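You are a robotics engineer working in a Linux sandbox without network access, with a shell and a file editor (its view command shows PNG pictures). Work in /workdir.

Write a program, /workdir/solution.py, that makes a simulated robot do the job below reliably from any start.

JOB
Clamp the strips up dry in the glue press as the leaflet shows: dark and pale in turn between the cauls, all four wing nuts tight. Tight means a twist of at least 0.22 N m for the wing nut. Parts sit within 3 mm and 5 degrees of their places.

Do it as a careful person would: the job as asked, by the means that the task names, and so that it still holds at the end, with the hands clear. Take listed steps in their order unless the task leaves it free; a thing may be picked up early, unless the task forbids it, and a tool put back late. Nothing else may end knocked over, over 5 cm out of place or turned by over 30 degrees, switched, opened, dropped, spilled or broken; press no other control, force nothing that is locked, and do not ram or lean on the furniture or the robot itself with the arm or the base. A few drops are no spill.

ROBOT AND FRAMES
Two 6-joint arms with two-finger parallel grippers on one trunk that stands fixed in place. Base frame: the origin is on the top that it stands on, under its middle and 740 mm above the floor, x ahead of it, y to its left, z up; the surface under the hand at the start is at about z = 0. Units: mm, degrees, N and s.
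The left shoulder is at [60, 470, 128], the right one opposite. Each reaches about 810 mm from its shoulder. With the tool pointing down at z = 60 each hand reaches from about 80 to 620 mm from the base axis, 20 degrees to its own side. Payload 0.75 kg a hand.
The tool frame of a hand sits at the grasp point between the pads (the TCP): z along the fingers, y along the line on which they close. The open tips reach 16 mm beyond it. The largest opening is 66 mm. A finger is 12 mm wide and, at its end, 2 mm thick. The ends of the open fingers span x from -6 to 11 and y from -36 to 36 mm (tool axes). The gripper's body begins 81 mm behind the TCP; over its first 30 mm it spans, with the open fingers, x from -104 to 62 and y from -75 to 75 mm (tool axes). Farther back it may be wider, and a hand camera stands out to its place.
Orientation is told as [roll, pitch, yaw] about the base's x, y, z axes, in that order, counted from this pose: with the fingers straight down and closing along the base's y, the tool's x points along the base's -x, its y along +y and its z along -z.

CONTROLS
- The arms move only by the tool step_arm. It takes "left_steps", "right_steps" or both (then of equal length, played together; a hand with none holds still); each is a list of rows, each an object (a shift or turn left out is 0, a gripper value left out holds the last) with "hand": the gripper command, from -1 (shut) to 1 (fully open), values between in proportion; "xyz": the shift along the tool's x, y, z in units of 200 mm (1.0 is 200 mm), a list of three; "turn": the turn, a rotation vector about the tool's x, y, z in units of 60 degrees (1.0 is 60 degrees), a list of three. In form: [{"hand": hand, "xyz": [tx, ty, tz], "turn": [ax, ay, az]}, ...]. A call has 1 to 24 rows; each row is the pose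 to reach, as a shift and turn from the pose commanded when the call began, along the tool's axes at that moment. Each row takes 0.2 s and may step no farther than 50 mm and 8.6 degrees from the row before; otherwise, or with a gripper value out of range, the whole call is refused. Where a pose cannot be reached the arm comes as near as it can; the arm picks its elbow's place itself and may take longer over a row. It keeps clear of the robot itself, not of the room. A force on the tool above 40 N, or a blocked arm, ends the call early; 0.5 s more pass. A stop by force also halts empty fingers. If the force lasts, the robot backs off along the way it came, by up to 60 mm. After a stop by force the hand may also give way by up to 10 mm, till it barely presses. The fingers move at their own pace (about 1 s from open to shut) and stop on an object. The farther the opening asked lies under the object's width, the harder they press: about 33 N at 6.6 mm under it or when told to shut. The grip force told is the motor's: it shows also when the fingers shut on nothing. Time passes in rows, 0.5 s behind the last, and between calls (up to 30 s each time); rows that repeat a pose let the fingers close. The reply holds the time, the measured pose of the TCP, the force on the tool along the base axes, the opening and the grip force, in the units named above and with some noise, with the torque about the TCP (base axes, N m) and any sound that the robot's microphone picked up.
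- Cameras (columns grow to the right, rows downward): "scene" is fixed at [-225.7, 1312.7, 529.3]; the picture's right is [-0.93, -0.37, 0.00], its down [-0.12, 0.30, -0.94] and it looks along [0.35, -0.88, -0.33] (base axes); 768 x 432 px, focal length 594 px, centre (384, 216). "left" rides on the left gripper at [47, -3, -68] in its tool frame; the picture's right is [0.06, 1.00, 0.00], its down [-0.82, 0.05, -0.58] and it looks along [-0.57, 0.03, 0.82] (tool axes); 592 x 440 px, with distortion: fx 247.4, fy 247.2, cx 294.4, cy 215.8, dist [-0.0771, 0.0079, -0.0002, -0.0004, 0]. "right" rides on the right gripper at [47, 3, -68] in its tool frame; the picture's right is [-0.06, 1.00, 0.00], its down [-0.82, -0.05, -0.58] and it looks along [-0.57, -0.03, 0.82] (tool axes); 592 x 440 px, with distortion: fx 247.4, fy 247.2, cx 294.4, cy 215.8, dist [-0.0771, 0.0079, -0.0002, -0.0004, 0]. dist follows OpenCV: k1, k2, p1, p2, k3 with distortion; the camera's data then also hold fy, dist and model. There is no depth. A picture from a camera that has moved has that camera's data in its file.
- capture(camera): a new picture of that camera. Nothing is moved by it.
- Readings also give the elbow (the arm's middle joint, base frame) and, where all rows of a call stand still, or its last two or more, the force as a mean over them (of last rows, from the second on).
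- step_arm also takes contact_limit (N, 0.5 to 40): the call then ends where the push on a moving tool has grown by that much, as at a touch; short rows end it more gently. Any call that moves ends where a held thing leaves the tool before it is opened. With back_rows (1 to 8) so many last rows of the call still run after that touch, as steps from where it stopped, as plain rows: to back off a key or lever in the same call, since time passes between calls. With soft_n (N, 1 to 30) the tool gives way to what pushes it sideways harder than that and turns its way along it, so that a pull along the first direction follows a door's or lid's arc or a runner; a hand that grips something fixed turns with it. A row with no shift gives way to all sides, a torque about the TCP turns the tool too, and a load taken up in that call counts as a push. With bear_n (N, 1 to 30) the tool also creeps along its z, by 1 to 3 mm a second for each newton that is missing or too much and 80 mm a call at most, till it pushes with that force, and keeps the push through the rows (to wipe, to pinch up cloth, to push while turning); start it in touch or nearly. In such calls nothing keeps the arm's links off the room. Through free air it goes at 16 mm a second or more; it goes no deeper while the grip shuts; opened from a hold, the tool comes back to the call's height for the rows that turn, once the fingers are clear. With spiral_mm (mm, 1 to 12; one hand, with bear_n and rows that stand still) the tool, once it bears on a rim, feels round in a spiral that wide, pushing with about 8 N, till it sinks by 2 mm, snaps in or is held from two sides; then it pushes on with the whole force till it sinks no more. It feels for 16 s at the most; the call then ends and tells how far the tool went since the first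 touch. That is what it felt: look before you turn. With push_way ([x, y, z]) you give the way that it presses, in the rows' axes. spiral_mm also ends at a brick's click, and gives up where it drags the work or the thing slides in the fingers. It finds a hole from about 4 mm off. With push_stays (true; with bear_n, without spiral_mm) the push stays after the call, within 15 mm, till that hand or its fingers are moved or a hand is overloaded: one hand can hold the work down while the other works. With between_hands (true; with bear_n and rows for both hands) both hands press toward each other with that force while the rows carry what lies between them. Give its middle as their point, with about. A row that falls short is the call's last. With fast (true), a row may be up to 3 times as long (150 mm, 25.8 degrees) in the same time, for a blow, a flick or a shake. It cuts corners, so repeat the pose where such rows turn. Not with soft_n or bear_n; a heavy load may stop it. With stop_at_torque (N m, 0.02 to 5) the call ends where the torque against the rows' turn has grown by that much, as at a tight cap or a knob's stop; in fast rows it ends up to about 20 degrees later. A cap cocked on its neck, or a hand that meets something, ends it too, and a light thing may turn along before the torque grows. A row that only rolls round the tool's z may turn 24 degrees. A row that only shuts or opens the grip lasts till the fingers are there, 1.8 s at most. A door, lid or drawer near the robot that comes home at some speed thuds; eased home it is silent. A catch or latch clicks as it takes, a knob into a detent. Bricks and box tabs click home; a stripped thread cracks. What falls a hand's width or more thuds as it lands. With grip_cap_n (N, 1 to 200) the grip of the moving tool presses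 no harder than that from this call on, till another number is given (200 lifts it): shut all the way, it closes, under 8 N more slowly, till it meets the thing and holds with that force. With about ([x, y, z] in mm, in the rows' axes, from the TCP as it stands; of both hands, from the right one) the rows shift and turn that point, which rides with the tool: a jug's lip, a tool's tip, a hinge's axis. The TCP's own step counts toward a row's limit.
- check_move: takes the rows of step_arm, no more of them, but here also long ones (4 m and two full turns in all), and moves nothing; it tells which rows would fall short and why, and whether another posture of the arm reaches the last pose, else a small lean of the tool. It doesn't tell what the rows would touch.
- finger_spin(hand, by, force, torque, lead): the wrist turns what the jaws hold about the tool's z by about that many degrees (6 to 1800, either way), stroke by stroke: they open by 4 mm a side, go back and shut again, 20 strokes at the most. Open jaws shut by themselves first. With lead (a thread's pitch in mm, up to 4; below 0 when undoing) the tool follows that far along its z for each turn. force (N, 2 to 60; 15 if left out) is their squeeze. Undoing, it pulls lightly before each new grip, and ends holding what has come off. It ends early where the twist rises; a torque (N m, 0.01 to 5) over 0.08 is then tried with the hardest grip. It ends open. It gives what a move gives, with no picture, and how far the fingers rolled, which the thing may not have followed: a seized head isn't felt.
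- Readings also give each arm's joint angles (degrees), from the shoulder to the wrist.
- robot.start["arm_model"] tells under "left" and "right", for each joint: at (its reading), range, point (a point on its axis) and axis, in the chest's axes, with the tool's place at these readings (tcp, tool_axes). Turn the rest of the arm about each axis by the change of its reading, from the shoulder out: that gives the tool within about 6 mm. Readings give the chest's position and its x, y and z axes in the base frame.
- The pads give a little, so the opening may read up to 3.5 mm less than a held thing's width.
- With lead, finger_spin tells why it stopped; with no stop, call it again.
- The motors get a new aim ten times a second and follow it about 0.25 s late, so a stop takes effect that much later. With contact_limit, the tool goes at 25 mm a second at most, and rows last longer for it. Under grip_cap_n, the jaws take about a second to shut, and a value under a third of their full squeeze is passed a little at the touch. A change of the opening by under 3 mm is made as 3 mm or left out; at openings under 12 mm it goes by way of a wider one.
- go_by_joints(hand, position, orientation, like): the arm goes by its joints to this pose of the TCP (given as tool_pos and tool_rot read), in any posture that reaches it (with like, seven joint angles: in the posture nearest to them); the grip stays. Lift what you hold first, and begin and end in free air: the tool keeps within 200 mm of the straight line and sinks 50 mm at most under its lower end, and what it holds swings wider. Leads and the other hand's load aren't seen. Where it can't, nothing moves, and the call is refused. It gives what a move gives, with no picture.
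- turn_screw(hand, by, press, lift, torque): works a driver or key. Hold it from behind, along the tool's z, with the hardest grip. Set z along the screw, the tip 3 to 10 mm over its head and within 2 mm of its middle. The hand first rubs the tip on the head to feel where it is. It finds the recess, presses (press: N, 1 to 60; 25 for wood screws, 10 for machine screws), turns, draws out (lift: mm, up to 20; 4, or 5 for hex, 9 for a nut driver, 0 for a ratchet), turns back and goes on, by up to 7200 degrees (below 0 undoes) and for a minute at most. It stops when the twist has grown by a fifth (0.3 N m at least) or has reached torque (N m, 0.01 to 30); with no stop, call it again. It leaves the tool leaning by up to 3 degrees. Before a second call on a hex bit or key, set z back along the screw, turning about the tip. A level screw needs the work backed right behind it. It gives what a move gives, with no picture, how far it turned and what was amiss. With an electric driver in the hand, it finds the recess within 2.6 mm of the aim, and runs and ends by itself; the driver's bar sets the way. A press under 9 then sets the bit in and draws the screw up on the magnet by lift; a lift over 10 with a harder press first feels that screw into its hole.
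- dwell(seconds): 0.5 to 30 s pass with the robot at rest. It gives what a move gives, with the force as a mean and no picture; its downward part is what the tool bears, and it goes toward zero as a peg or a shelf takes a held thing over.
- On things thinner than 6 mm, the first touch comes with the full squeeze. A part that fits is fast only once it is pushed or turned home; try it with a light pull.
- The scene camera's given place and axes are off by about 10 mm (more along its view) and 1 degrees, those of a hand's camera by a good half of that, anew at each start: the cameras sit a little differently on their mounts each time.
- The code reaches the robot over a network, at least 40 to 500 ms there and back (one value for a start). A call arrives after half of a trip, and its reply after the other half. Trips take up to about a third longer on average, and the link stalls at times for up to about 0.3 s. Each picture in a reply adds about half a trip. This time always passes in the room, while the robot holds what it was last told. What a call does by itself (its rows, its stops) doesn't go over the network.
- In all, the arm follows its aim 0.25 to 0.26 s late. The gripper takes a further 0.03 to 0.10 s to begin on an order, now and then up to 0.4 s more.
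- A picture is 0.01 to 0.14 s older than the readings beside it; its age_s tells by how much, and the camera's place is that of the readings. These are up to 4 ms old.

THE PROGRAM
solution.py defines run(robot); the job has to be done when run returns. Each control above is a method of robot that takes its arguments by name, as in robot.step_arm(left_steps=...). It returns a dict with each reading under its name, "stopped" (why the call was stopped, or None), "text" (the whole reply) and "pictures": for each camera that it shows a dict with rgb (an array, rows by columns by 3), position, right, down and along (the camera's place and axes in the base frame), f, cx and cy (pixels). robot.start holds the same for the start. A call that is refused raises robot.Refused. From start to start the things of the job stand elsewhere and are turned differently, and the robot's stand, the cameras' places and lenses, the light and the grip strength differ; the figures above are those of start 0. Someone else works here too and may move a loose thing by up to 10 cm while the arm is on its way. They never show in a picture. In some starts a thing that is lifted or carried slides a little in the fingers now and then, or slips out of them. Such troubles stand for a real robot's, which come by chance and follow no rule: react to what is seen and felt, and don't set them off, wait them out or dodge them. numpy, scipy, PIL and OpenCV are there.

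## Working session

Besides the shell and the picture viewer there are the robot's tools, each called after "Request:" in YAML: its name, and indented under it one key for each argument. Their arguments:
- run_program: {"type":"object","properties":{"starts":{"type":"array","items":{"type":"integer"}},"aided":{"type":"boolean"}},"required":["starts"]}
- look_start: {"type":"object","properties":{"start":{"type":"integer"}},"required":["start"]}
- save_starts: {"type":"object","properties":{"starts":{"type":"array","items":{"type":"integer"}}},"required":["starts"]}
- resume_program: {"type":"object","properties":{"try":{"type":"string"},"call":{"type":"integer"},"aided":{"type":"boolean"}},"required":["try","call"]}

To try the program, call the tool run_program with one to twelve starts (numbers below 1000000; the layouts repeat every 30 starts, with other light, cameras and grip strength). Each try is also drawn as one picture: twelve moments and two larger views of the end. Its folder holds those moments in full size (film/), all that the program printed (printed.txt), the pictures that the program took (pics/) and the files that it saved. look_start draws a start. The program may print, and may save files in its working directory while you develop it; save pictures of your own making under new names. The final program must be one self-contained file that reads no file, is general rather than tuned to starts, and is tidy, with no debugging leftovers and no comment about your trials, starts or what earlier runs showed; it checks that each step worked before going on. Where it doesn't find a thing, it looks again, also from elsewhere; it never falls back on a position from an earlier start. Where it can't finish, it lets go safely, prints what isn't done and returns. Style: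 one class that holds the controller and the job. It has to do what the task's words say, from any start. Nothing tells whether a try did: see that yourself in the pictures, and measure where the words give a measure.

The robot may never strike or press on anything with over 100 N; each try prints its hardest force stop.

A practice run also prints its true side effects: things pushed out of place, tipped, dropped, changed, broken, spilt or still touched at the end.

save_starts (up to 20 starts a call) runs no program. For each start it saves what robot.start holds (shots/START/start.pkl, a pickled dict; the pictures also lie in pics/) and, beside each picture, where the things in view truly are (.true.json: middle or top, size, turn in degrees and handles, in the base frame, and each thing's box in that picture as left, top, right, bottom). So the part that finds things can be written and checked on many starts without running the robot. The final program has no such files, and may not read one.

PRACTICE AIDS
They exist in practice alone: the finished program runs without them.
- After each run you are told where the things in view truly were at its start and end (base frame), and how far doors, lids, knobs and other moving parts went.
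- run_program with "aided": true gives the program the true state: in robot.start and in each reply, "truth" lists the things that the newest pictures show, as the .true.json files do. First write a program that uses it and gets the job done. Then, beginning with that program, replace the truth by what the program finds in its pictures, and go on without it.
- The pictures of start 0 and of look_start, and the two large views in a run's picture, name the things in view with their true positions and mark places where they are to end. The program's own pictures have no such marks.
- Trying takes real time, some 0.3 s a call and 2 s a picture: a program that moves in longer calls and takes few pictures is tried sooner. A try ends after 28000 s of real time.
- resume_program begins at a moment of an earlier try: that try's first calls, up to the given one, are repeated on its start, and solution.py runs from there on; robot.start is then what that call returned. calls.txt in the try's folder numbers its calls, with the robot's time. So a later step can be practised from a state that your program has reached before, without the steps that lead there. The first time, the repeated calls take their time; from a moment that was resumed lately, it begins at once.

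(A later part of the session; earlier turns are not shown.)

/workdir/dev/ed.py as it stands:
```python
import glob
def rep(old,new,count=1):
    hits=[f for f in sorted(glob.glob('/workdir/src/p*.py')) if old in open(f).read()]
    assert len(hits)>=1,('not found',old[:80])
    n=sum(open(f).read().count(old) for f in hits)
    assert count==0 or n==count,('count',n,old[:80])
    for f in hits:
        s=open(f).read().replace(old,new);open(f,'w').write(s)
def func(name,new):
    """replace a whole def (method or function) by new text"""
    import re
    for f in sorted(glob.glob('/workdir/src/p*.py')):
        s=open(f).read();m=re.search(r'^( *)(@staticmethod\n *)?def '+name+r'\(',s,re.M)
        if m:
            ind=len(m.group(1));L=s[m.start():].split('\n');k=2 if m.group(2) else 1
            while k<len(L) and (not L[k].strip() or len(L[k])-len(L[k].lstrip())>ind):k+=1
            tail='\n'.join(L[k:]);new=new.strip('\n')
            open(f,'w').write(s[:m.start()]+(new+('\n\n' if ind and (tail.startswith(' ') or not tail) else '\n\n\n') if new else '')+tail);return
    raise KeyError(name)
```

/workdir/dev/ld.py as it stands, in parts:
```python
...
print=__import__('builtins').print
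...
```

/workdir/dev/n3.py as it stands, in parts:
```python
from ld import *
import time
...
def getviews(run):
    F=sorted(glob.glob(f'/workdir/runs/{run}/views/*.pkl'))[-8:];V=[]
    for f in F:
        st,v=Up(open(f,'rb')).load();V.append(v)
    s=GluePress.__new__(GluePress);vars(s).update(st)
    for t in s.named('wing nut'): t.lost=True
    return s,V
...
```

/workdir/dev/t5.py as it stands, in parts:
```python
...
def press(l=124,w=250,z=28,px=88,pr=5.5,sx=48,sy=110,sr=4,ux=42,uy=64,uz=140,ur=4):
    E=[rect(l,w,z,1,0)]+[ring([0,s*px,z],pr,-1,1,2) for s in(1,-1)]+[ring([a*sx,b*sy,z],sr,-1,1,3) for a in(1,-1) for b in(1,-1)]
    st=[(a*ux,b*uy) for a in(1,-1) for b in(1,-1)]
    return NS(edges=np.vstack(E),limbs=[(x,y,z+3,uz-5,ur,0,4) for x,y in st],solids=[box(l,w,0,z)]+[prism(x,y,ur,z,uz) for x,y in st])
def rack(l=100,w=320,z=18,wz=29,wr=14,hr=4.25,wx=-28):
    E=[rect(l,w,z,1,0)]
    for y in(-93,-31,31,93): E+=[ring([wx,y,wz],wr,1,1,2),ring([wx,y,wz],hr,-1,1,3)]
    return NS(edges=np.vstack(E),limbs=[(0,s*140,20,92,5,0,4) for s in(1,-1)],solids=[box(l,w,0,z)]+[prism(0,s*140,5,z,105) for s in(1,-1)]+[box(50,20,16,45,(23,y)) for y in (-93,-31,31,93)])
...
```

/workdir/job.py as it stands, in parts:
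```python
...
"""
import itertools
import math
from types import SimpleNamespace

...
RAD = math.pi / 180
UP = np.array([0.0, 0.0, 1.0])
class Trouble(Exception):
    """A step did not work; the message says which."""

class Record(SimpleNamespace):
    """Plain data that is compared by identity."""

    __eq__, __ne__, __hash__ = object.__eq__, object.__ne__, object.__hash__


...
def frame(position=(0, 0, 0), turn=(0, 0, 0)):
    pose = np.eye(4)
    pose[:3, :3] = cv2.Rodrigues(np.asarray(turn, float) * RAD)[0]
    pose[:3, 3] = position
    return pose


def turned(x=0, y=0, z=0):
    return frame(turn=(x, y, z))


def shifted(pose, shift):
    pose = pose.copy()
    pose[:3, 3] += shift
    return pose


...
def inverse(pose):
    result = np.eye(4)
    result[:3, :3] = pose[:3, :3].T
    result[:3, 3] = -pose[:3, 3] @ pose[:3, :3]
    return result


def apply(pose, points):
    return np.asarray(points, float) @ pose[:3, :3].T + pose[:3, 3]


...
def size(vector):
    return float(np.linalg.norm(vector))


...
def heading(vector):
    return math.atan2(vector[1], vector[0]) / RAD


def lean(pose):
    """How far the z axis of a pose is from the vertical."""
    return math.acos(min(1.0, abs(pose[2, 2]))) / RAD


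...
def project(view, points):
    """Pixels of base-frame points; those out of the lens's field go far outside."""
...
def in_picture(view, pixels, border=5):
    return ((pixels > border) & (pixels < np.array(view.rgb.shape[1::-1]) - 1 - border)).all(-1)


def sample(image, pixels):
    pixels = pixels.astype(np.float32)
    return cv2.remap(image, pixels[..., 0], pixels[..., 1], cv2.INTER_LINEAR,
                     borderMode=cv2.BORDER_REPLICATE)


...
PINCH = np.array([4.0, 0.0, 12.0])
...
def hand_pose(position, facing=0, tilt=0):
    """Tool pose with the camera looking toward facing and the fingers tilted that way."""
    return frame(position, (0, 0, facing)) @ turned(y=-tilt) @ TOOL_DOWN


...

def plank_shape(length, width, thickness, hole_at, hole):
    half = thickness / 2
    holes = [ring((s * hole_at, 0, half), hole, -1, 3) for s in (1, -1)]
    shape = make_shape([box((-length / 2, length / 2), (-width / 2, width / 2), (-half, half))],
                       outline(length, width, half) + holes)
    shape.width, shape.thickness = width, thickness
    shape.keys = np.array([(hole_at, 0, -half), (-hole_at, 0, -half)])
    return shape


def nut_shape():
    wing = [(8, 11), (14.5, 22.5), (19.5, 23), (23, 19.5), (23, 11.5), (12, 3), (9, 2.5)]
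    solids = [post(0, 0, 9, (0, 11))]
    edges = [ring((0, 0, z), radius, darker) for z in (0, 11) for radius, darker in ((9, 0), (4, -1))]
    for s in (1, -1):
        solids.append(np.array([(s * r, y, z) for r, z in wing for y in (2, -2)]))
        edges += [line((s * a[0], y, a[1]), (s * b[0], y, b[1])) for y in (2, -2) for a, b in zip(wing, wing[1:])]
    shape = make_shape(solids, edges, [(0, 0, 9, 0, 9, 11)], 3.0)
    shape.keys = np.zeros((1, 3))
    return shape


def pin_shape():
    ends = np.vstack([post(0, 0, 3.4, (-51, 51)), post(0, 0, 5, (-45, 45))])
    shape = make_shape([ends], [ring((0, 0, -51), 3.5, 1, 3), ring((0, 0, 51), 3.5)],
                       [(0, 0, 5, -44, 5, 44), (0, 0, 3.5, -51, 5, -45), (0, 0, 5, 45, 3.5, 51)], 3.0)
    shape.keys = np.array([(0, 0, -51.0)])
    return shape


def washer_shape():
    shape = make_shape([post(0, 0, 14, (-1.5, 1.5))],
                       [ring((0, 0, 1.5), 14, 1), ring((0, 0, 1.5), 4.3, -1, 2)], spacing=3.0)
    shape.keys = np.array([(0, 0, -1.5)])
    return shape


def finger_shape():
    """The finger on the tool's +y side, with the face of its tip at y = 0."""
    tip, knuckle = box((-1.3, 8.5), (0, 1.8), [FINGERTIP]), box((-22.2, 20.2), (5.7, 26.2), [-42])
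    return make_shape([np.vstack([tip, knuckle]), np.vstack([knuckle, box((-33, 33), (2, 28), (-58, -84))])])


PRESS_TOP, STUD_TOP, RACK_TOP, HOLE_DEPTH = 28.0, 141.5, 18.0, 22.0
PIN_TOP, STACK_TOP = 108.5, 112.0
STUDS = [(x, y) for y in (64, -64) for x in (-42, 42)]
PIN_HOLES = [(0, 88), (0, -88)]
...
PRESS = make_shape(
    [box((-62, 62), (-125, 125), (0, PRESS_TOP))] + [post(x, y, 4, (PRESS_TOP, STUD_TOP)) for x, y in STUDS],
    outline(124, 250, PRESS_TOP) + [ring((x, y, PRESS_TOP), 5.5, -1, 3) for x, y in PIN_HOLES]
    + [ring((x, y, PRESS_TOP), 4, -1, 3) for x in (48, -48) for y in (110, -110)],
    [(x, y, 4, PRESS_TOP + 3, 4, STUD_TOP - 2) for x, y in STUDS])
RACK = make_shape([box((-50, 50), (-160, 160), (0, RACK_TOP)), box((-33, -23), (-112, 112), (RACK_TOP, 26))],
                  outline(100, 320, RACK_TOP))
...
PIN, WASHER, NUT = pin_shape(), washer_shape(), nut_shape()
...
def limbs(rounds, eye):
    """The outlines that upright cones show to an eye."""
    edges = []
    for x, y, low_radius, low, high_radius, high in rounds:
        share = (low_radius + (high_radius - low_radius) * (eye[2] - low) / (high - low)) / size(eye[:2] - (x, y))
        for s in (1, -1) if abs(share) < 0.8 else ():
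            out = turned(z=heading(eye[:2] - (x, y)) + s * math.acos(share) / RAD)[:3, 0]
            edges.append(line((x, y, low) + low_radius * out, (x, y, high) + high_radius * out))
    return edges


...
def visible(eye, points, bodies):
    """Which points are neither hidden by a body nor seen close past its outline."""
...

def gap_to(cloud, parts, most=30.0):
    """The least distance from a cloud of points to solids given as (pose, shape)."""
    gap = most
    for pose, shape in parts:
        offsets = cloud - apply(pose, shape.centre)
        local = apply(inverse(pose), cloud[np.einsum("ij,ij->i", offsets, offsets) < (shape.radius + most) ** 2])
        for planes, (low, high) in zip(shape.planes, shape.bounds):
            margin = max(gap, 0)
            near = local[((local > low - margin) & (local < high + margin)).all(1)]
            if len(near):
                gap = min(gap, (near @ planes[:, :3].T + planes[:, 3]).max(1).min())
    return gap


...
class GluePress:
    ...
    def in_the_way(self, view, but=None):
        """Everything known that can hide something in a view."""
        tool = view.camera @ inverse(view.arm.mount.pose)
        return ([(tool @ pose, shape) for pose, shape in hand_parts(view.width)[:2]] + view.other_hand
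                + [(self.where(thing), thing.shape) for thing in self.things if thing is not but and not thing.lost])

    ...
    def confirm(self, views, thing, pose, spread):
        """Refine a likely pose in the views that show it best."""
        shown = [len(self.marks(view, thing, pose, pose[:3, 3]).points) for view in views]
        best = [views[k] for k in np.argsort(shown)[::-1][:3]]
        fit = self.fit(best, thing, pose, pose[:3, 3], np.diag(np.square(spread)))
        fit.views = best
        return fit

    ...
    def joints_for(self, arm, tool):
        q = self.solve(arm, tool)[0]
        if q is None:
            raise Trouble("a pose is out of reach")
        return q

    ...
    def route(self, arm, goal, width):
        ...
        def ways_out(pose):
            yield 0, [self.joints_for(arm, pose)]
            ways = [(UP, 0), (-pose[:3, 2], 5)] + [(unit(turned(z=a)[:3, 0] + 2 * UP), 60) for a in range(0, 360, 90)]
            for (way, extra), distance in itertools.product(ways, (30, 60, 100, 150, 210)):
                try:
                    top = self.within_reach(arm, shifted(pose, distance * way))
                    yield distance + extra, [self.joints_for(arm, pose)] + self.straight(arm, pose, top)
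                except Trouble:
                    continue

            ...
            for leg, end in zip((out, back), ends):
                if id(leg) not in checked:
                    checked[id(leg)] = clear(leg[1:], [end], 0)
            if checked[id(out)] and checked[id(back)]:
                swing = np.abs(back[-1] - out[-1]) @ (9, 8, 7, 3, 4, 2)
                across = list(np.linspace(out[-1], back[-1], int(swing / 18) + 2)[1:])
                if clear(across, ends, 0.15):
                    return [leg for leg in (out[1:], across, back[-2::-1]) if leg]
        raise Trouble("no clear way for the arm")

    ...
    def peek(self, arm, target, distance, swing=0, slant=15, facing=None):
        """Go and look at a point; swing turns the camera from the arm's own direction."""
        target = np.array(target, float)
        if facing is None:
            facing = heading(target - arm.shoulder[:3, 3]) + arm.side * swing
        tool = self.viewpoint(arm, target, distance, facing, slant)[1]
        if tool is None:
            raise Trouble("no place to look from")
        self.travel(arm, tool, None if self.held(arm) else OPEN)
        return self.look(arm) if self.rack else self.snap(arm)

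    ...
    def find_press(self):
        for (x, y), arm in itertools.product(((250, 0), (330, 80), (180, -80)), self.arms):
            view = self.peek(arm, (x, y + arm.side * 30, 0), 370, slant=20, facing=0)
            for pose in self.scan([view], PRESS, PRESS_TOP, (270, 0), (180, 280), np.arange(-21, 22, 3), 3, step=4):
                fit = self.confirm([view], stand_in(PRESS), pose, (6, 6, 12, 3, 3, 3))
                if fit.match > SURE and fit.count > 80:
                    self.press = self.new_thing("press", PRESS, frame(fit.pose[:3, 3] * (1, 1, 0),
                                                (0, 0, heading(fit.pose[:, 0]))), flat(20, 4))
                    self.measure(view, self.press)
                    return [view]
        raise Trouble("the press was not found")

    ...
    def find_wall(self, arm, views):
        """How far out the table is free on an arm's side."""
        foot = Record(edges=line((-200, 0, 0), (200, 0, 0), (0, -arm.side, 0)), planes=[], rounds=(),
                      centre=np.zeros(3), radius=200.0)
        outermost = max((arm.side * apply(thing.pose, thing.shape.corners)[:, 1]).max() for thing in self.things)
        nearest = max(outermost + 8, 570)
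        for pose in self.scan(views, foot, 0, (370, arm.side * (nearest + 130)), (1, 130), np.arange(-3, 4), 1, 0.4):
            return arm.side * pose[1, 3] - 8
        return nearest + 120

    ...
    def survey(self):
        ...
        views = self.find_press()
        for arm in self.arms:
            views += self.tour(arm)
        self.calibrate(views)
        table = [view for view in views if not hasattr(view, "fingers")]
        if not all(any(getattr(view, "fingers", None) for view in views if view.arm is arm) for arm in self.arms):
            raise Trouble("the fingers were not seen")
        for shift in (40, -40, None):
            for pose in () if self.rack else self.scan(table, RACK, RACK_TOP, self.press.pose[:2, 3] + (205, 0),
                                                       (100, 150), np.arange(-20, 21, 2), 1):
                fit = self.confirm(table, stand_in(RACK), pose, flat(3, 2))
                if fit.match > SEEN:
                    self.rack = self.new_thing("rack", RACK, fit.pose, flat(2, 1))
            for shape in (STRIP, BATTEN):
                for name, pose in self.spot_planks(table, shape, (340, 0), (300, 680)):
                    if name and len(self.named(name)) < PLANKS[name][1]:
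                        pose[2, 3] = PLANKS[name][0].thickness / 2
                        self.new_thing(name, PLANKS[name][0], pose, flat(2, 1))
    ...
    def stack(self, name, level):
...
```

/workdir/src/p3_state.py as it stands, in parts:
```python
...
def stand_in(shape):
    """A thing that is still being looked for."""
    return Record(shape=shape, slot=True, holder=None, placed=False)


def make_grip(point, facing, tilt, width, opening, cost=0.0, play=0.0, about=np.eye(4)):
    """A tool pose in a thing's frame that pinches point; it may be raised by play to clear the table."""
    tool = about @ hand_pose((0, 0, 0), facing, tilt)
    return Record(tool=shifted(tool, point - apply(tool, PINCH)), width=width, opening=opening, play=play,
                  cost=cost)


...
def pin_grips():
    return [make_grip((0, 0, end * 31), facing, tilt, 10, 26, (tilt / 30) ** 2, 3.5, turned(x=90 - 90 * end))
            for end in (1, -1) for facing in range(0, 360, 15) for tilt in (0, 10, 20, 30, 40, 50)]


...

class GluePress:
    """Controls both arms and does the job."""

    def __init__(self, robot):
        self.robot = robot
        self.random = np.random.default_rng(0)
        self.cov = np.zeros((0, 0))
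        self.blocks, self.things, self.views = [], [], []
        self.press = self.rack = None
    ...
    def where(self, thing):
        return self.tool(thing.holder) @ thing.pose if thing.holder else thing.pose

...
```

```bash
cd /workdir/dev
cat > e10.py <<'E'
from ed import *
# ---- geometry / shapes
rep('''class Record(SimpleNamespace):''','''class NoWay(Trouble):
    """A move could not be planned; nothing has moved."""


class Record(SimpleNamespace):''')
rep('import itertools\nimport math\n','import contextlib\nimport itertools\nimport math\n')
rep('''    shape.keys = np.array([(hole_at, 0, -half), (-hole_at, 0, -half)])
''','''    shape.keys = np.array([(hole_at, 0, -half), (-hole_at, 0, -half)])
    shape.rests = resting(shape, np.eye(4), range(0, 180, 3))
''')
rep('''def plank_shape(length''','''def resting(shape, attitude, yaws):
    """Poses in which a shape rests on the table with its middle over the origin."""
    pose = attitude @ frame(-shape.centre)
    return [turned(z=yaw) @ shifted(pose, -apply(pose, shape.corners)[:, 2].min() * UP) for yaw in yaws]


def plank_shape(length''')
rep('''    shape.keys = np.zeros((1, 3))
''','''    shape.keys = np.zeros((1, 3))
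    shape.rests = resting(shape, np.eye(4), range(0, 180, 10))
    for tipped in (90, 120):
        shape.rests += resting(shape, turned(x=tipped), range(0, 360, 10))
''')
rep('''    shape.keys = np.array([(0, 0, -51.0)])
''','''    shape.keys = np.array([(0, 0, -51.0), (0, 0, 51.0)])
    shape.rests = resting(shape, turned(y=90), range(0, 180, 3))
''')
rep('''    shape.keys = np.array([(0, 0, -1.5)])
''','''    shape.keys = np.array([(0, 0, -1.5)])
    shape.rests = resting(shape, np.eye(4), [0])
''')
rep('''        share = (low_radius + (high_radius - low_radius) * (eye[2] - low) / (high - low)) / size(eye[:2] - (x, y))
        for s in (1, -1) if abs(share) < 0.8 else ():
            out = turned(z=heading(eye[:2] - (x, y)) + s * math.acos(share) / RAD)[:3, 0]''',
'''        radius, way = low_radius + (high_radius - low_radius) * (eye[2] - low) / (high - low), eye[:2] - (x, y)
        for s in (1, -1) if abs(radius) < 0.8 * size(way) else ():
            out = turned(z=heading(way) + s * math.acos(radius / size(way)) / RAD)[:3, 0]''')
rep('''def gap_to(cloud''','''def seen_from_above(shape, pose):
    """Points on the edges that a shape shows from above, and the edge directions expected at them."""
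    eye = apply(inverse(pose), 1000 * UP)
    edges = np.vstack([shape.edges, *limbs(shape.rounds, eye)])
    edges = edges[visible(eye, edges[:, :3], [(np.eye(4), shape)])]
    edges = edges[::max(1, len(edges) // 120)]
    (tx, ty), darker = ((edges[:, k:k + 3] @ pose[:2, :3].T).T for k in (3, 6))
    either = ~edges[:, 6:9].any(1)
    wanted = np.c_[-darker.T, either * (ty * ty - tx * tx), either * -2 * tx * ty]
    return apply(pose, edges[:, :3]), wanted * edges[:, 9:] / edges[:, 9].sum()


def gap_to(cloud''')
func('scan','''
    def edge_layer(self, views, grid):
        """Edge directions, with and without their sense, that the views show on a level grid."""
        field, cover = 0, 0.2
        for view in views:
            eye, pixels, coarse = view.camera[:3, 3], project(view, grid), grid[::3, ::3]
            seen = visible(eye, coarse.reshape(-1, 3), self.in_the_way(view))
            seen = cv2.resize(seen.reshape(coarse.shape[:2]).astype(np.uint8), grid.shape[1::-1])
            seen = cv2.erode(seen * in_picture(view, pixels), np.ones((5, 5)))
            weight = seen * ((eye[2] - grid[..., 2]) / np.linalg.norm(grid - eye, axis=2)) ** 2
            grey = cv2.GaussianBlur(sample(view.rgb.astype(np.float32).mean(2), pixels), (0, 0), 1.0)
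            slope = np.array([cv2.Sobel(grey, -1, 0, 1, scale=1 / 8), cv2.Sobel(grey, -1, 1, 0, scale=1 / 8)])
            gx, gy = slope / (np.hypot(*slope) + 3)
            field, cover = field + weight * np.array([gx, gy, gx * gx - gy * gy, 2 * gx * gy]), cover + weight
        return (field / cover).astype(np.float32)

    def scan(self, views, shape, rests, centre, span, count, least=0.12, step=2.5):
        """Likely poses of a shape in an area, best first; rests are the poses to try, over the origin."""
        models = [seen_from_above(shape, rest) for rest in rests]
        everywhere = np.vstack([points for points, _ in models])
        rim, floor = int(np.abs(everywhere[:, :2]).max() / step) + 2, everywhere[:, 2].min()
        xs, ys = (centre[k] + step * np.arange(-int(span[k] / step) - rim, int(span[k] / step) + rim + 1) for k in (0, 1))
        layers = [self.edge_layer(views, np.stack(np.broadcast_arrays(xs[:, None], ys, z), -1))
                  for z in np.arange(floor, everywhere[:, 2].max() + 1.3, 2.5)]
        score, best, poses = -1, 0, []
        for index, (points, wanted) in enumerate(models):
            i, j, k = (np.round((points - floor * UP) / (step, step, 2.5)).astype(int) + (rim, rim, 0)).T
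            kernels = np.zeros((len(layers), 4, 2 * rim + 1, 2 * rim + 1), np.float32)
            np.add.at(kernels, (k, slice(None), i, j), wanted)
            total = sum(cv2.filter2D(layers[layer][channel], -1, kernels[layer, channel])
                        for layer, channel in np.argwhere(kernels.any((2, 3))))[rim:-rim, rim:-rim]
            best, score = np.where(total > score, index, best), np.maximum(total, score)
        while len(poses) < count and score.max() > least:
            i, j = np.unravel_index(score.argmax(), score.shape)
            poses.append(shifted(rests[best[i, j]], (xs[i + rim], ys[j + rim], 0)))
            cv2.circle(score, (int(j), int(i)), int(14 / step), 0, -1)
        return poses
''')
rep('''def finger_shape():''','''def yawed(most, step):
    return [turned(z=yaw) for yaw in range(-most, most + 1, step)]


def finger_shape():''')
rep("self.scan([view], PRESS, PRESS_TOP, (270, 0), (180, 280), np.arange(-21, 22, 3), 3, step=4)","self.scan([view], PRESS, yawed(21, 3), (270, 0), (180, 280), 3, step=4)")
rep("self.scan(views, foot, 0, (370, arm.side * (nearest + 130)), (1, 130), np.arange(-3, 4), 1, 0.4)","self.scan(views, foot, yawed(3, 1), (370, arm.side * (nearest + 130)), (1, 130), 1, 0.4)")
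rep('''            for pose in () if self.rack else self.scan(table, RACK, RACK_TOP, self.press.pose[:2, 3] + (205, 0),
                                                       (100, 150), np.arange(-20, 21, 2), 1):''','''            behind = self.press.pose[:2, 3] + (205, 0)
            for pose in () if self.rack else self.scan(table, RACK, yawed(20, 2), behind, (100, 150), 1):''')
rep('raise Trouble("a pose is out of reach")','raise NoWay("a pose is out of reach")')
rep('raise Trouble("no clear way for the arm")','raise NoWay("the arm has no clear way")')
rep('raise Trouble("no place to look from")','raise NoWay("there is no place to look from")')
rep('''                except Trouble:
                    continue''','''                except NoWay:
                    continue''')
func('make_grip','''
def make_grip(point, facing, tilt, width, opening, cost=0.0, play=0.0, about=np.eye(4), depth=0.0):
    """A tool pose in a thing's frame that pinches point, so much deeper; play is how far it may be raised."""
    tool = about @ hand_pose((0, 0, 0), facing, tilt)
    return Record(tool=shifted(tool, point - apply(tool, PINCH - depth * UP)), width=width, opening=opening,
                  play=play, cost=cost)
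''')
rep("for tilt in (0, 10, 20, 30, 40, 50)]","for tilt in (-40, 0, 10, 20, 30, 40, 55)]")
rep('''class GluePress:''','''def nut_grips():
    """Across the wing tips of a nut that stands."""
    return [make_grip((0, 0, 14.5), facing, tilt, WING_SPAN, WING_SPAN + 11, ((tilt - 10) / 25) ** 2, depth=5)
            for facing in (90, 270) for tilt in range(-30, 51, 5)]


def hub_grips():
    """Across the hub of a nut that stands."""
    return [make_grip((0, 0, 5.5), facing, tilt, 18, 29, 6 + (tilt / 25) ** 2, 3)
            for facing in (0, 180) for tilt in range(-30, 51, 10)]


def lying_grips(about):
    """Across the wing tips of a nut that lies, or over the ends of its hub; about is level, with x along the hub."""
    return ([make_grip((0, 0, 15.5), facing, tilt, WING_SPAN, WING_SPAN + 11, (tilt / 45) ** 4, 8, about, 4)
             for facing in (0, 180) for tilt in range(-35, 56, 5)]
            + [make_grip(5.5 * UP + 6 * about[:3, 2], facing, tilt, 11, 25, 12 + (tilt / 30) ** 2, 0, about)
               for facing in (90, 270) for tilt in range(-30, 41, 10)])


class GluePress:''')
rep("PIN_TOP, STACK_TOP = 108.5, 112.0\n","PIN_TOP, STACK_TOP, BATTEN_TOP, WASHER_TOP = 108.5, 112.0, 128.0, 131.0\nWING_SPAN, PITCH = 46.0, 1.25\n")
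E
python3 e10.py; cat > n4.py <<'E'
from ld import *
from n3 import getviews
import time
for r in sys.argv[1:]:
    s,V=getviews('025_start'+r)
    for sub in ((1,2,5,6),):
      W=[V[k] for k in sub];t=time.time()
      out=s.scan(W,NUT,[shifted(p,18*UP) for p in NUT.rests],s.rack.pose[:2,3],(85,185),8,0.08,1.25)
      print(r,'%.1fs'%(time.time()-t),end=': ')
      for pose in out:
        fit=s.confirm(W,stand_in(NUT),pose,(1.5,1.5,1.5,6,6,6));p=inverse(s.rack.pose)@fit.pose
        print('%.2f/%d'%(fit.match,fit.count),apply(p,(0,0,9))[:2].round().astype(int),'%d'%lean(p),end=' | ')
      print()
E
sed -i 's/^from ld import \*/from ld import */' n3.py; python3 n4.py 4 5 6 7 8 9 10 11
```

```text
4 8.3s: 0.65/343 [22 31] 0 | 0.69/356 [22 94] 0 | 0.62/331 [ 22 -94] 0 | 0.62/348 [ 22 -31] 0 | 0.32/331 [ 72 144] 87 | 0.25/343 [ 58 124] 4 | 0.25/325 [ 60 142] 3 | 0.23/320 [  57 -126] 7 | 
5 8.0s: 0.63/299 [ 22 -31] 0 | 0.62/357 [22 94] 0 | 0.59/262 [ 22 -94] 0 | 0.62/307 [22 31] 0 | 0.20/164 [-78  35] 88 | 0.26/125 [-35 102] 63 | 0.16/134 [-61  56] 84 | 0.14/189 [ -34 -104] 62 | 
6 8.0s: 0.63/262 [  42 -144] 89 | 0.61/288 [22 93] 0 | 0.64/312 [ 22 -31] 1 | 0.61/282 [22 31] 1 | 0.25/284 [36 79] 62 | 0.29/280 [  49 -116] 85 | 0.26/258 [ 58 -37] 3 | 0.19/284 [ 59 -52] 86 | 
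7 8.9s: 0.64/323 [22 94] 0 | 0.57/343 [ 22 -93] 0 | 0.61/310 [22 32] 1 | 0.59/310 [ 23 -31] 1 | 0.29/325 [ 79 145] 84 | 0.10/135 [-68  71] 6 | 0.22/236 [ 57 -37] 6 | 0.25/321 [ 42 -86] 87 | 
8 8.8s: 0.62/309 [44 52] 89 | 0.64/355 [ 37 150] 89 | 0.58/395 [ 22 -93] 0 | 0.57/348 [ 22 -31] 0 | 0.27/316 [ 57 151] 86 | 0.33/271 [62 48] 57 | 0.23/347 [ 42 131] 88 | 0.27/326 [ 59 125] 63 | 
9 8.4s: 0.63/333 [22 94] 0 | 0.61/320 [22 31] 1 | 0.57/381 [ 22 -94] 0 | 0.62/335 [ 22 -31] 0 | 0.26/261 [ 49 -76] 13 | 0.25/235 [ 54 -38] 3 | 0.27/313 [ 40 -86] 87 | 0.24/289 [  52 -125] 4 | 
10 8.3s: 0.60/293 [ 26 -18] 89 | 0.65/256 [ 23 -93] 0 | 0.63/313 [22 31] 0 | 0.65/321 [22 94] 0 | 0.43/213 [ 41 -89] 89 | 0.36/217 [ 80 -73] 88 | 0.37/253 [ 48 -23] 89 | 0.29/266 [40 98] 86 | 
11 8.3s: 0.67/294 [22 94] 0 | 0.58/325 [ 22 -93] 0 | 0.62/287 [ 22 -31] 0 | 0.64/319 [22 31] 0 | 0.27/323 [ 39 -88] 87 | 0.34/313 [ 83 152] 89 | 0.33/256 [39 37] 88 | 0.30/298 [ 39 -26] 89 | 
```

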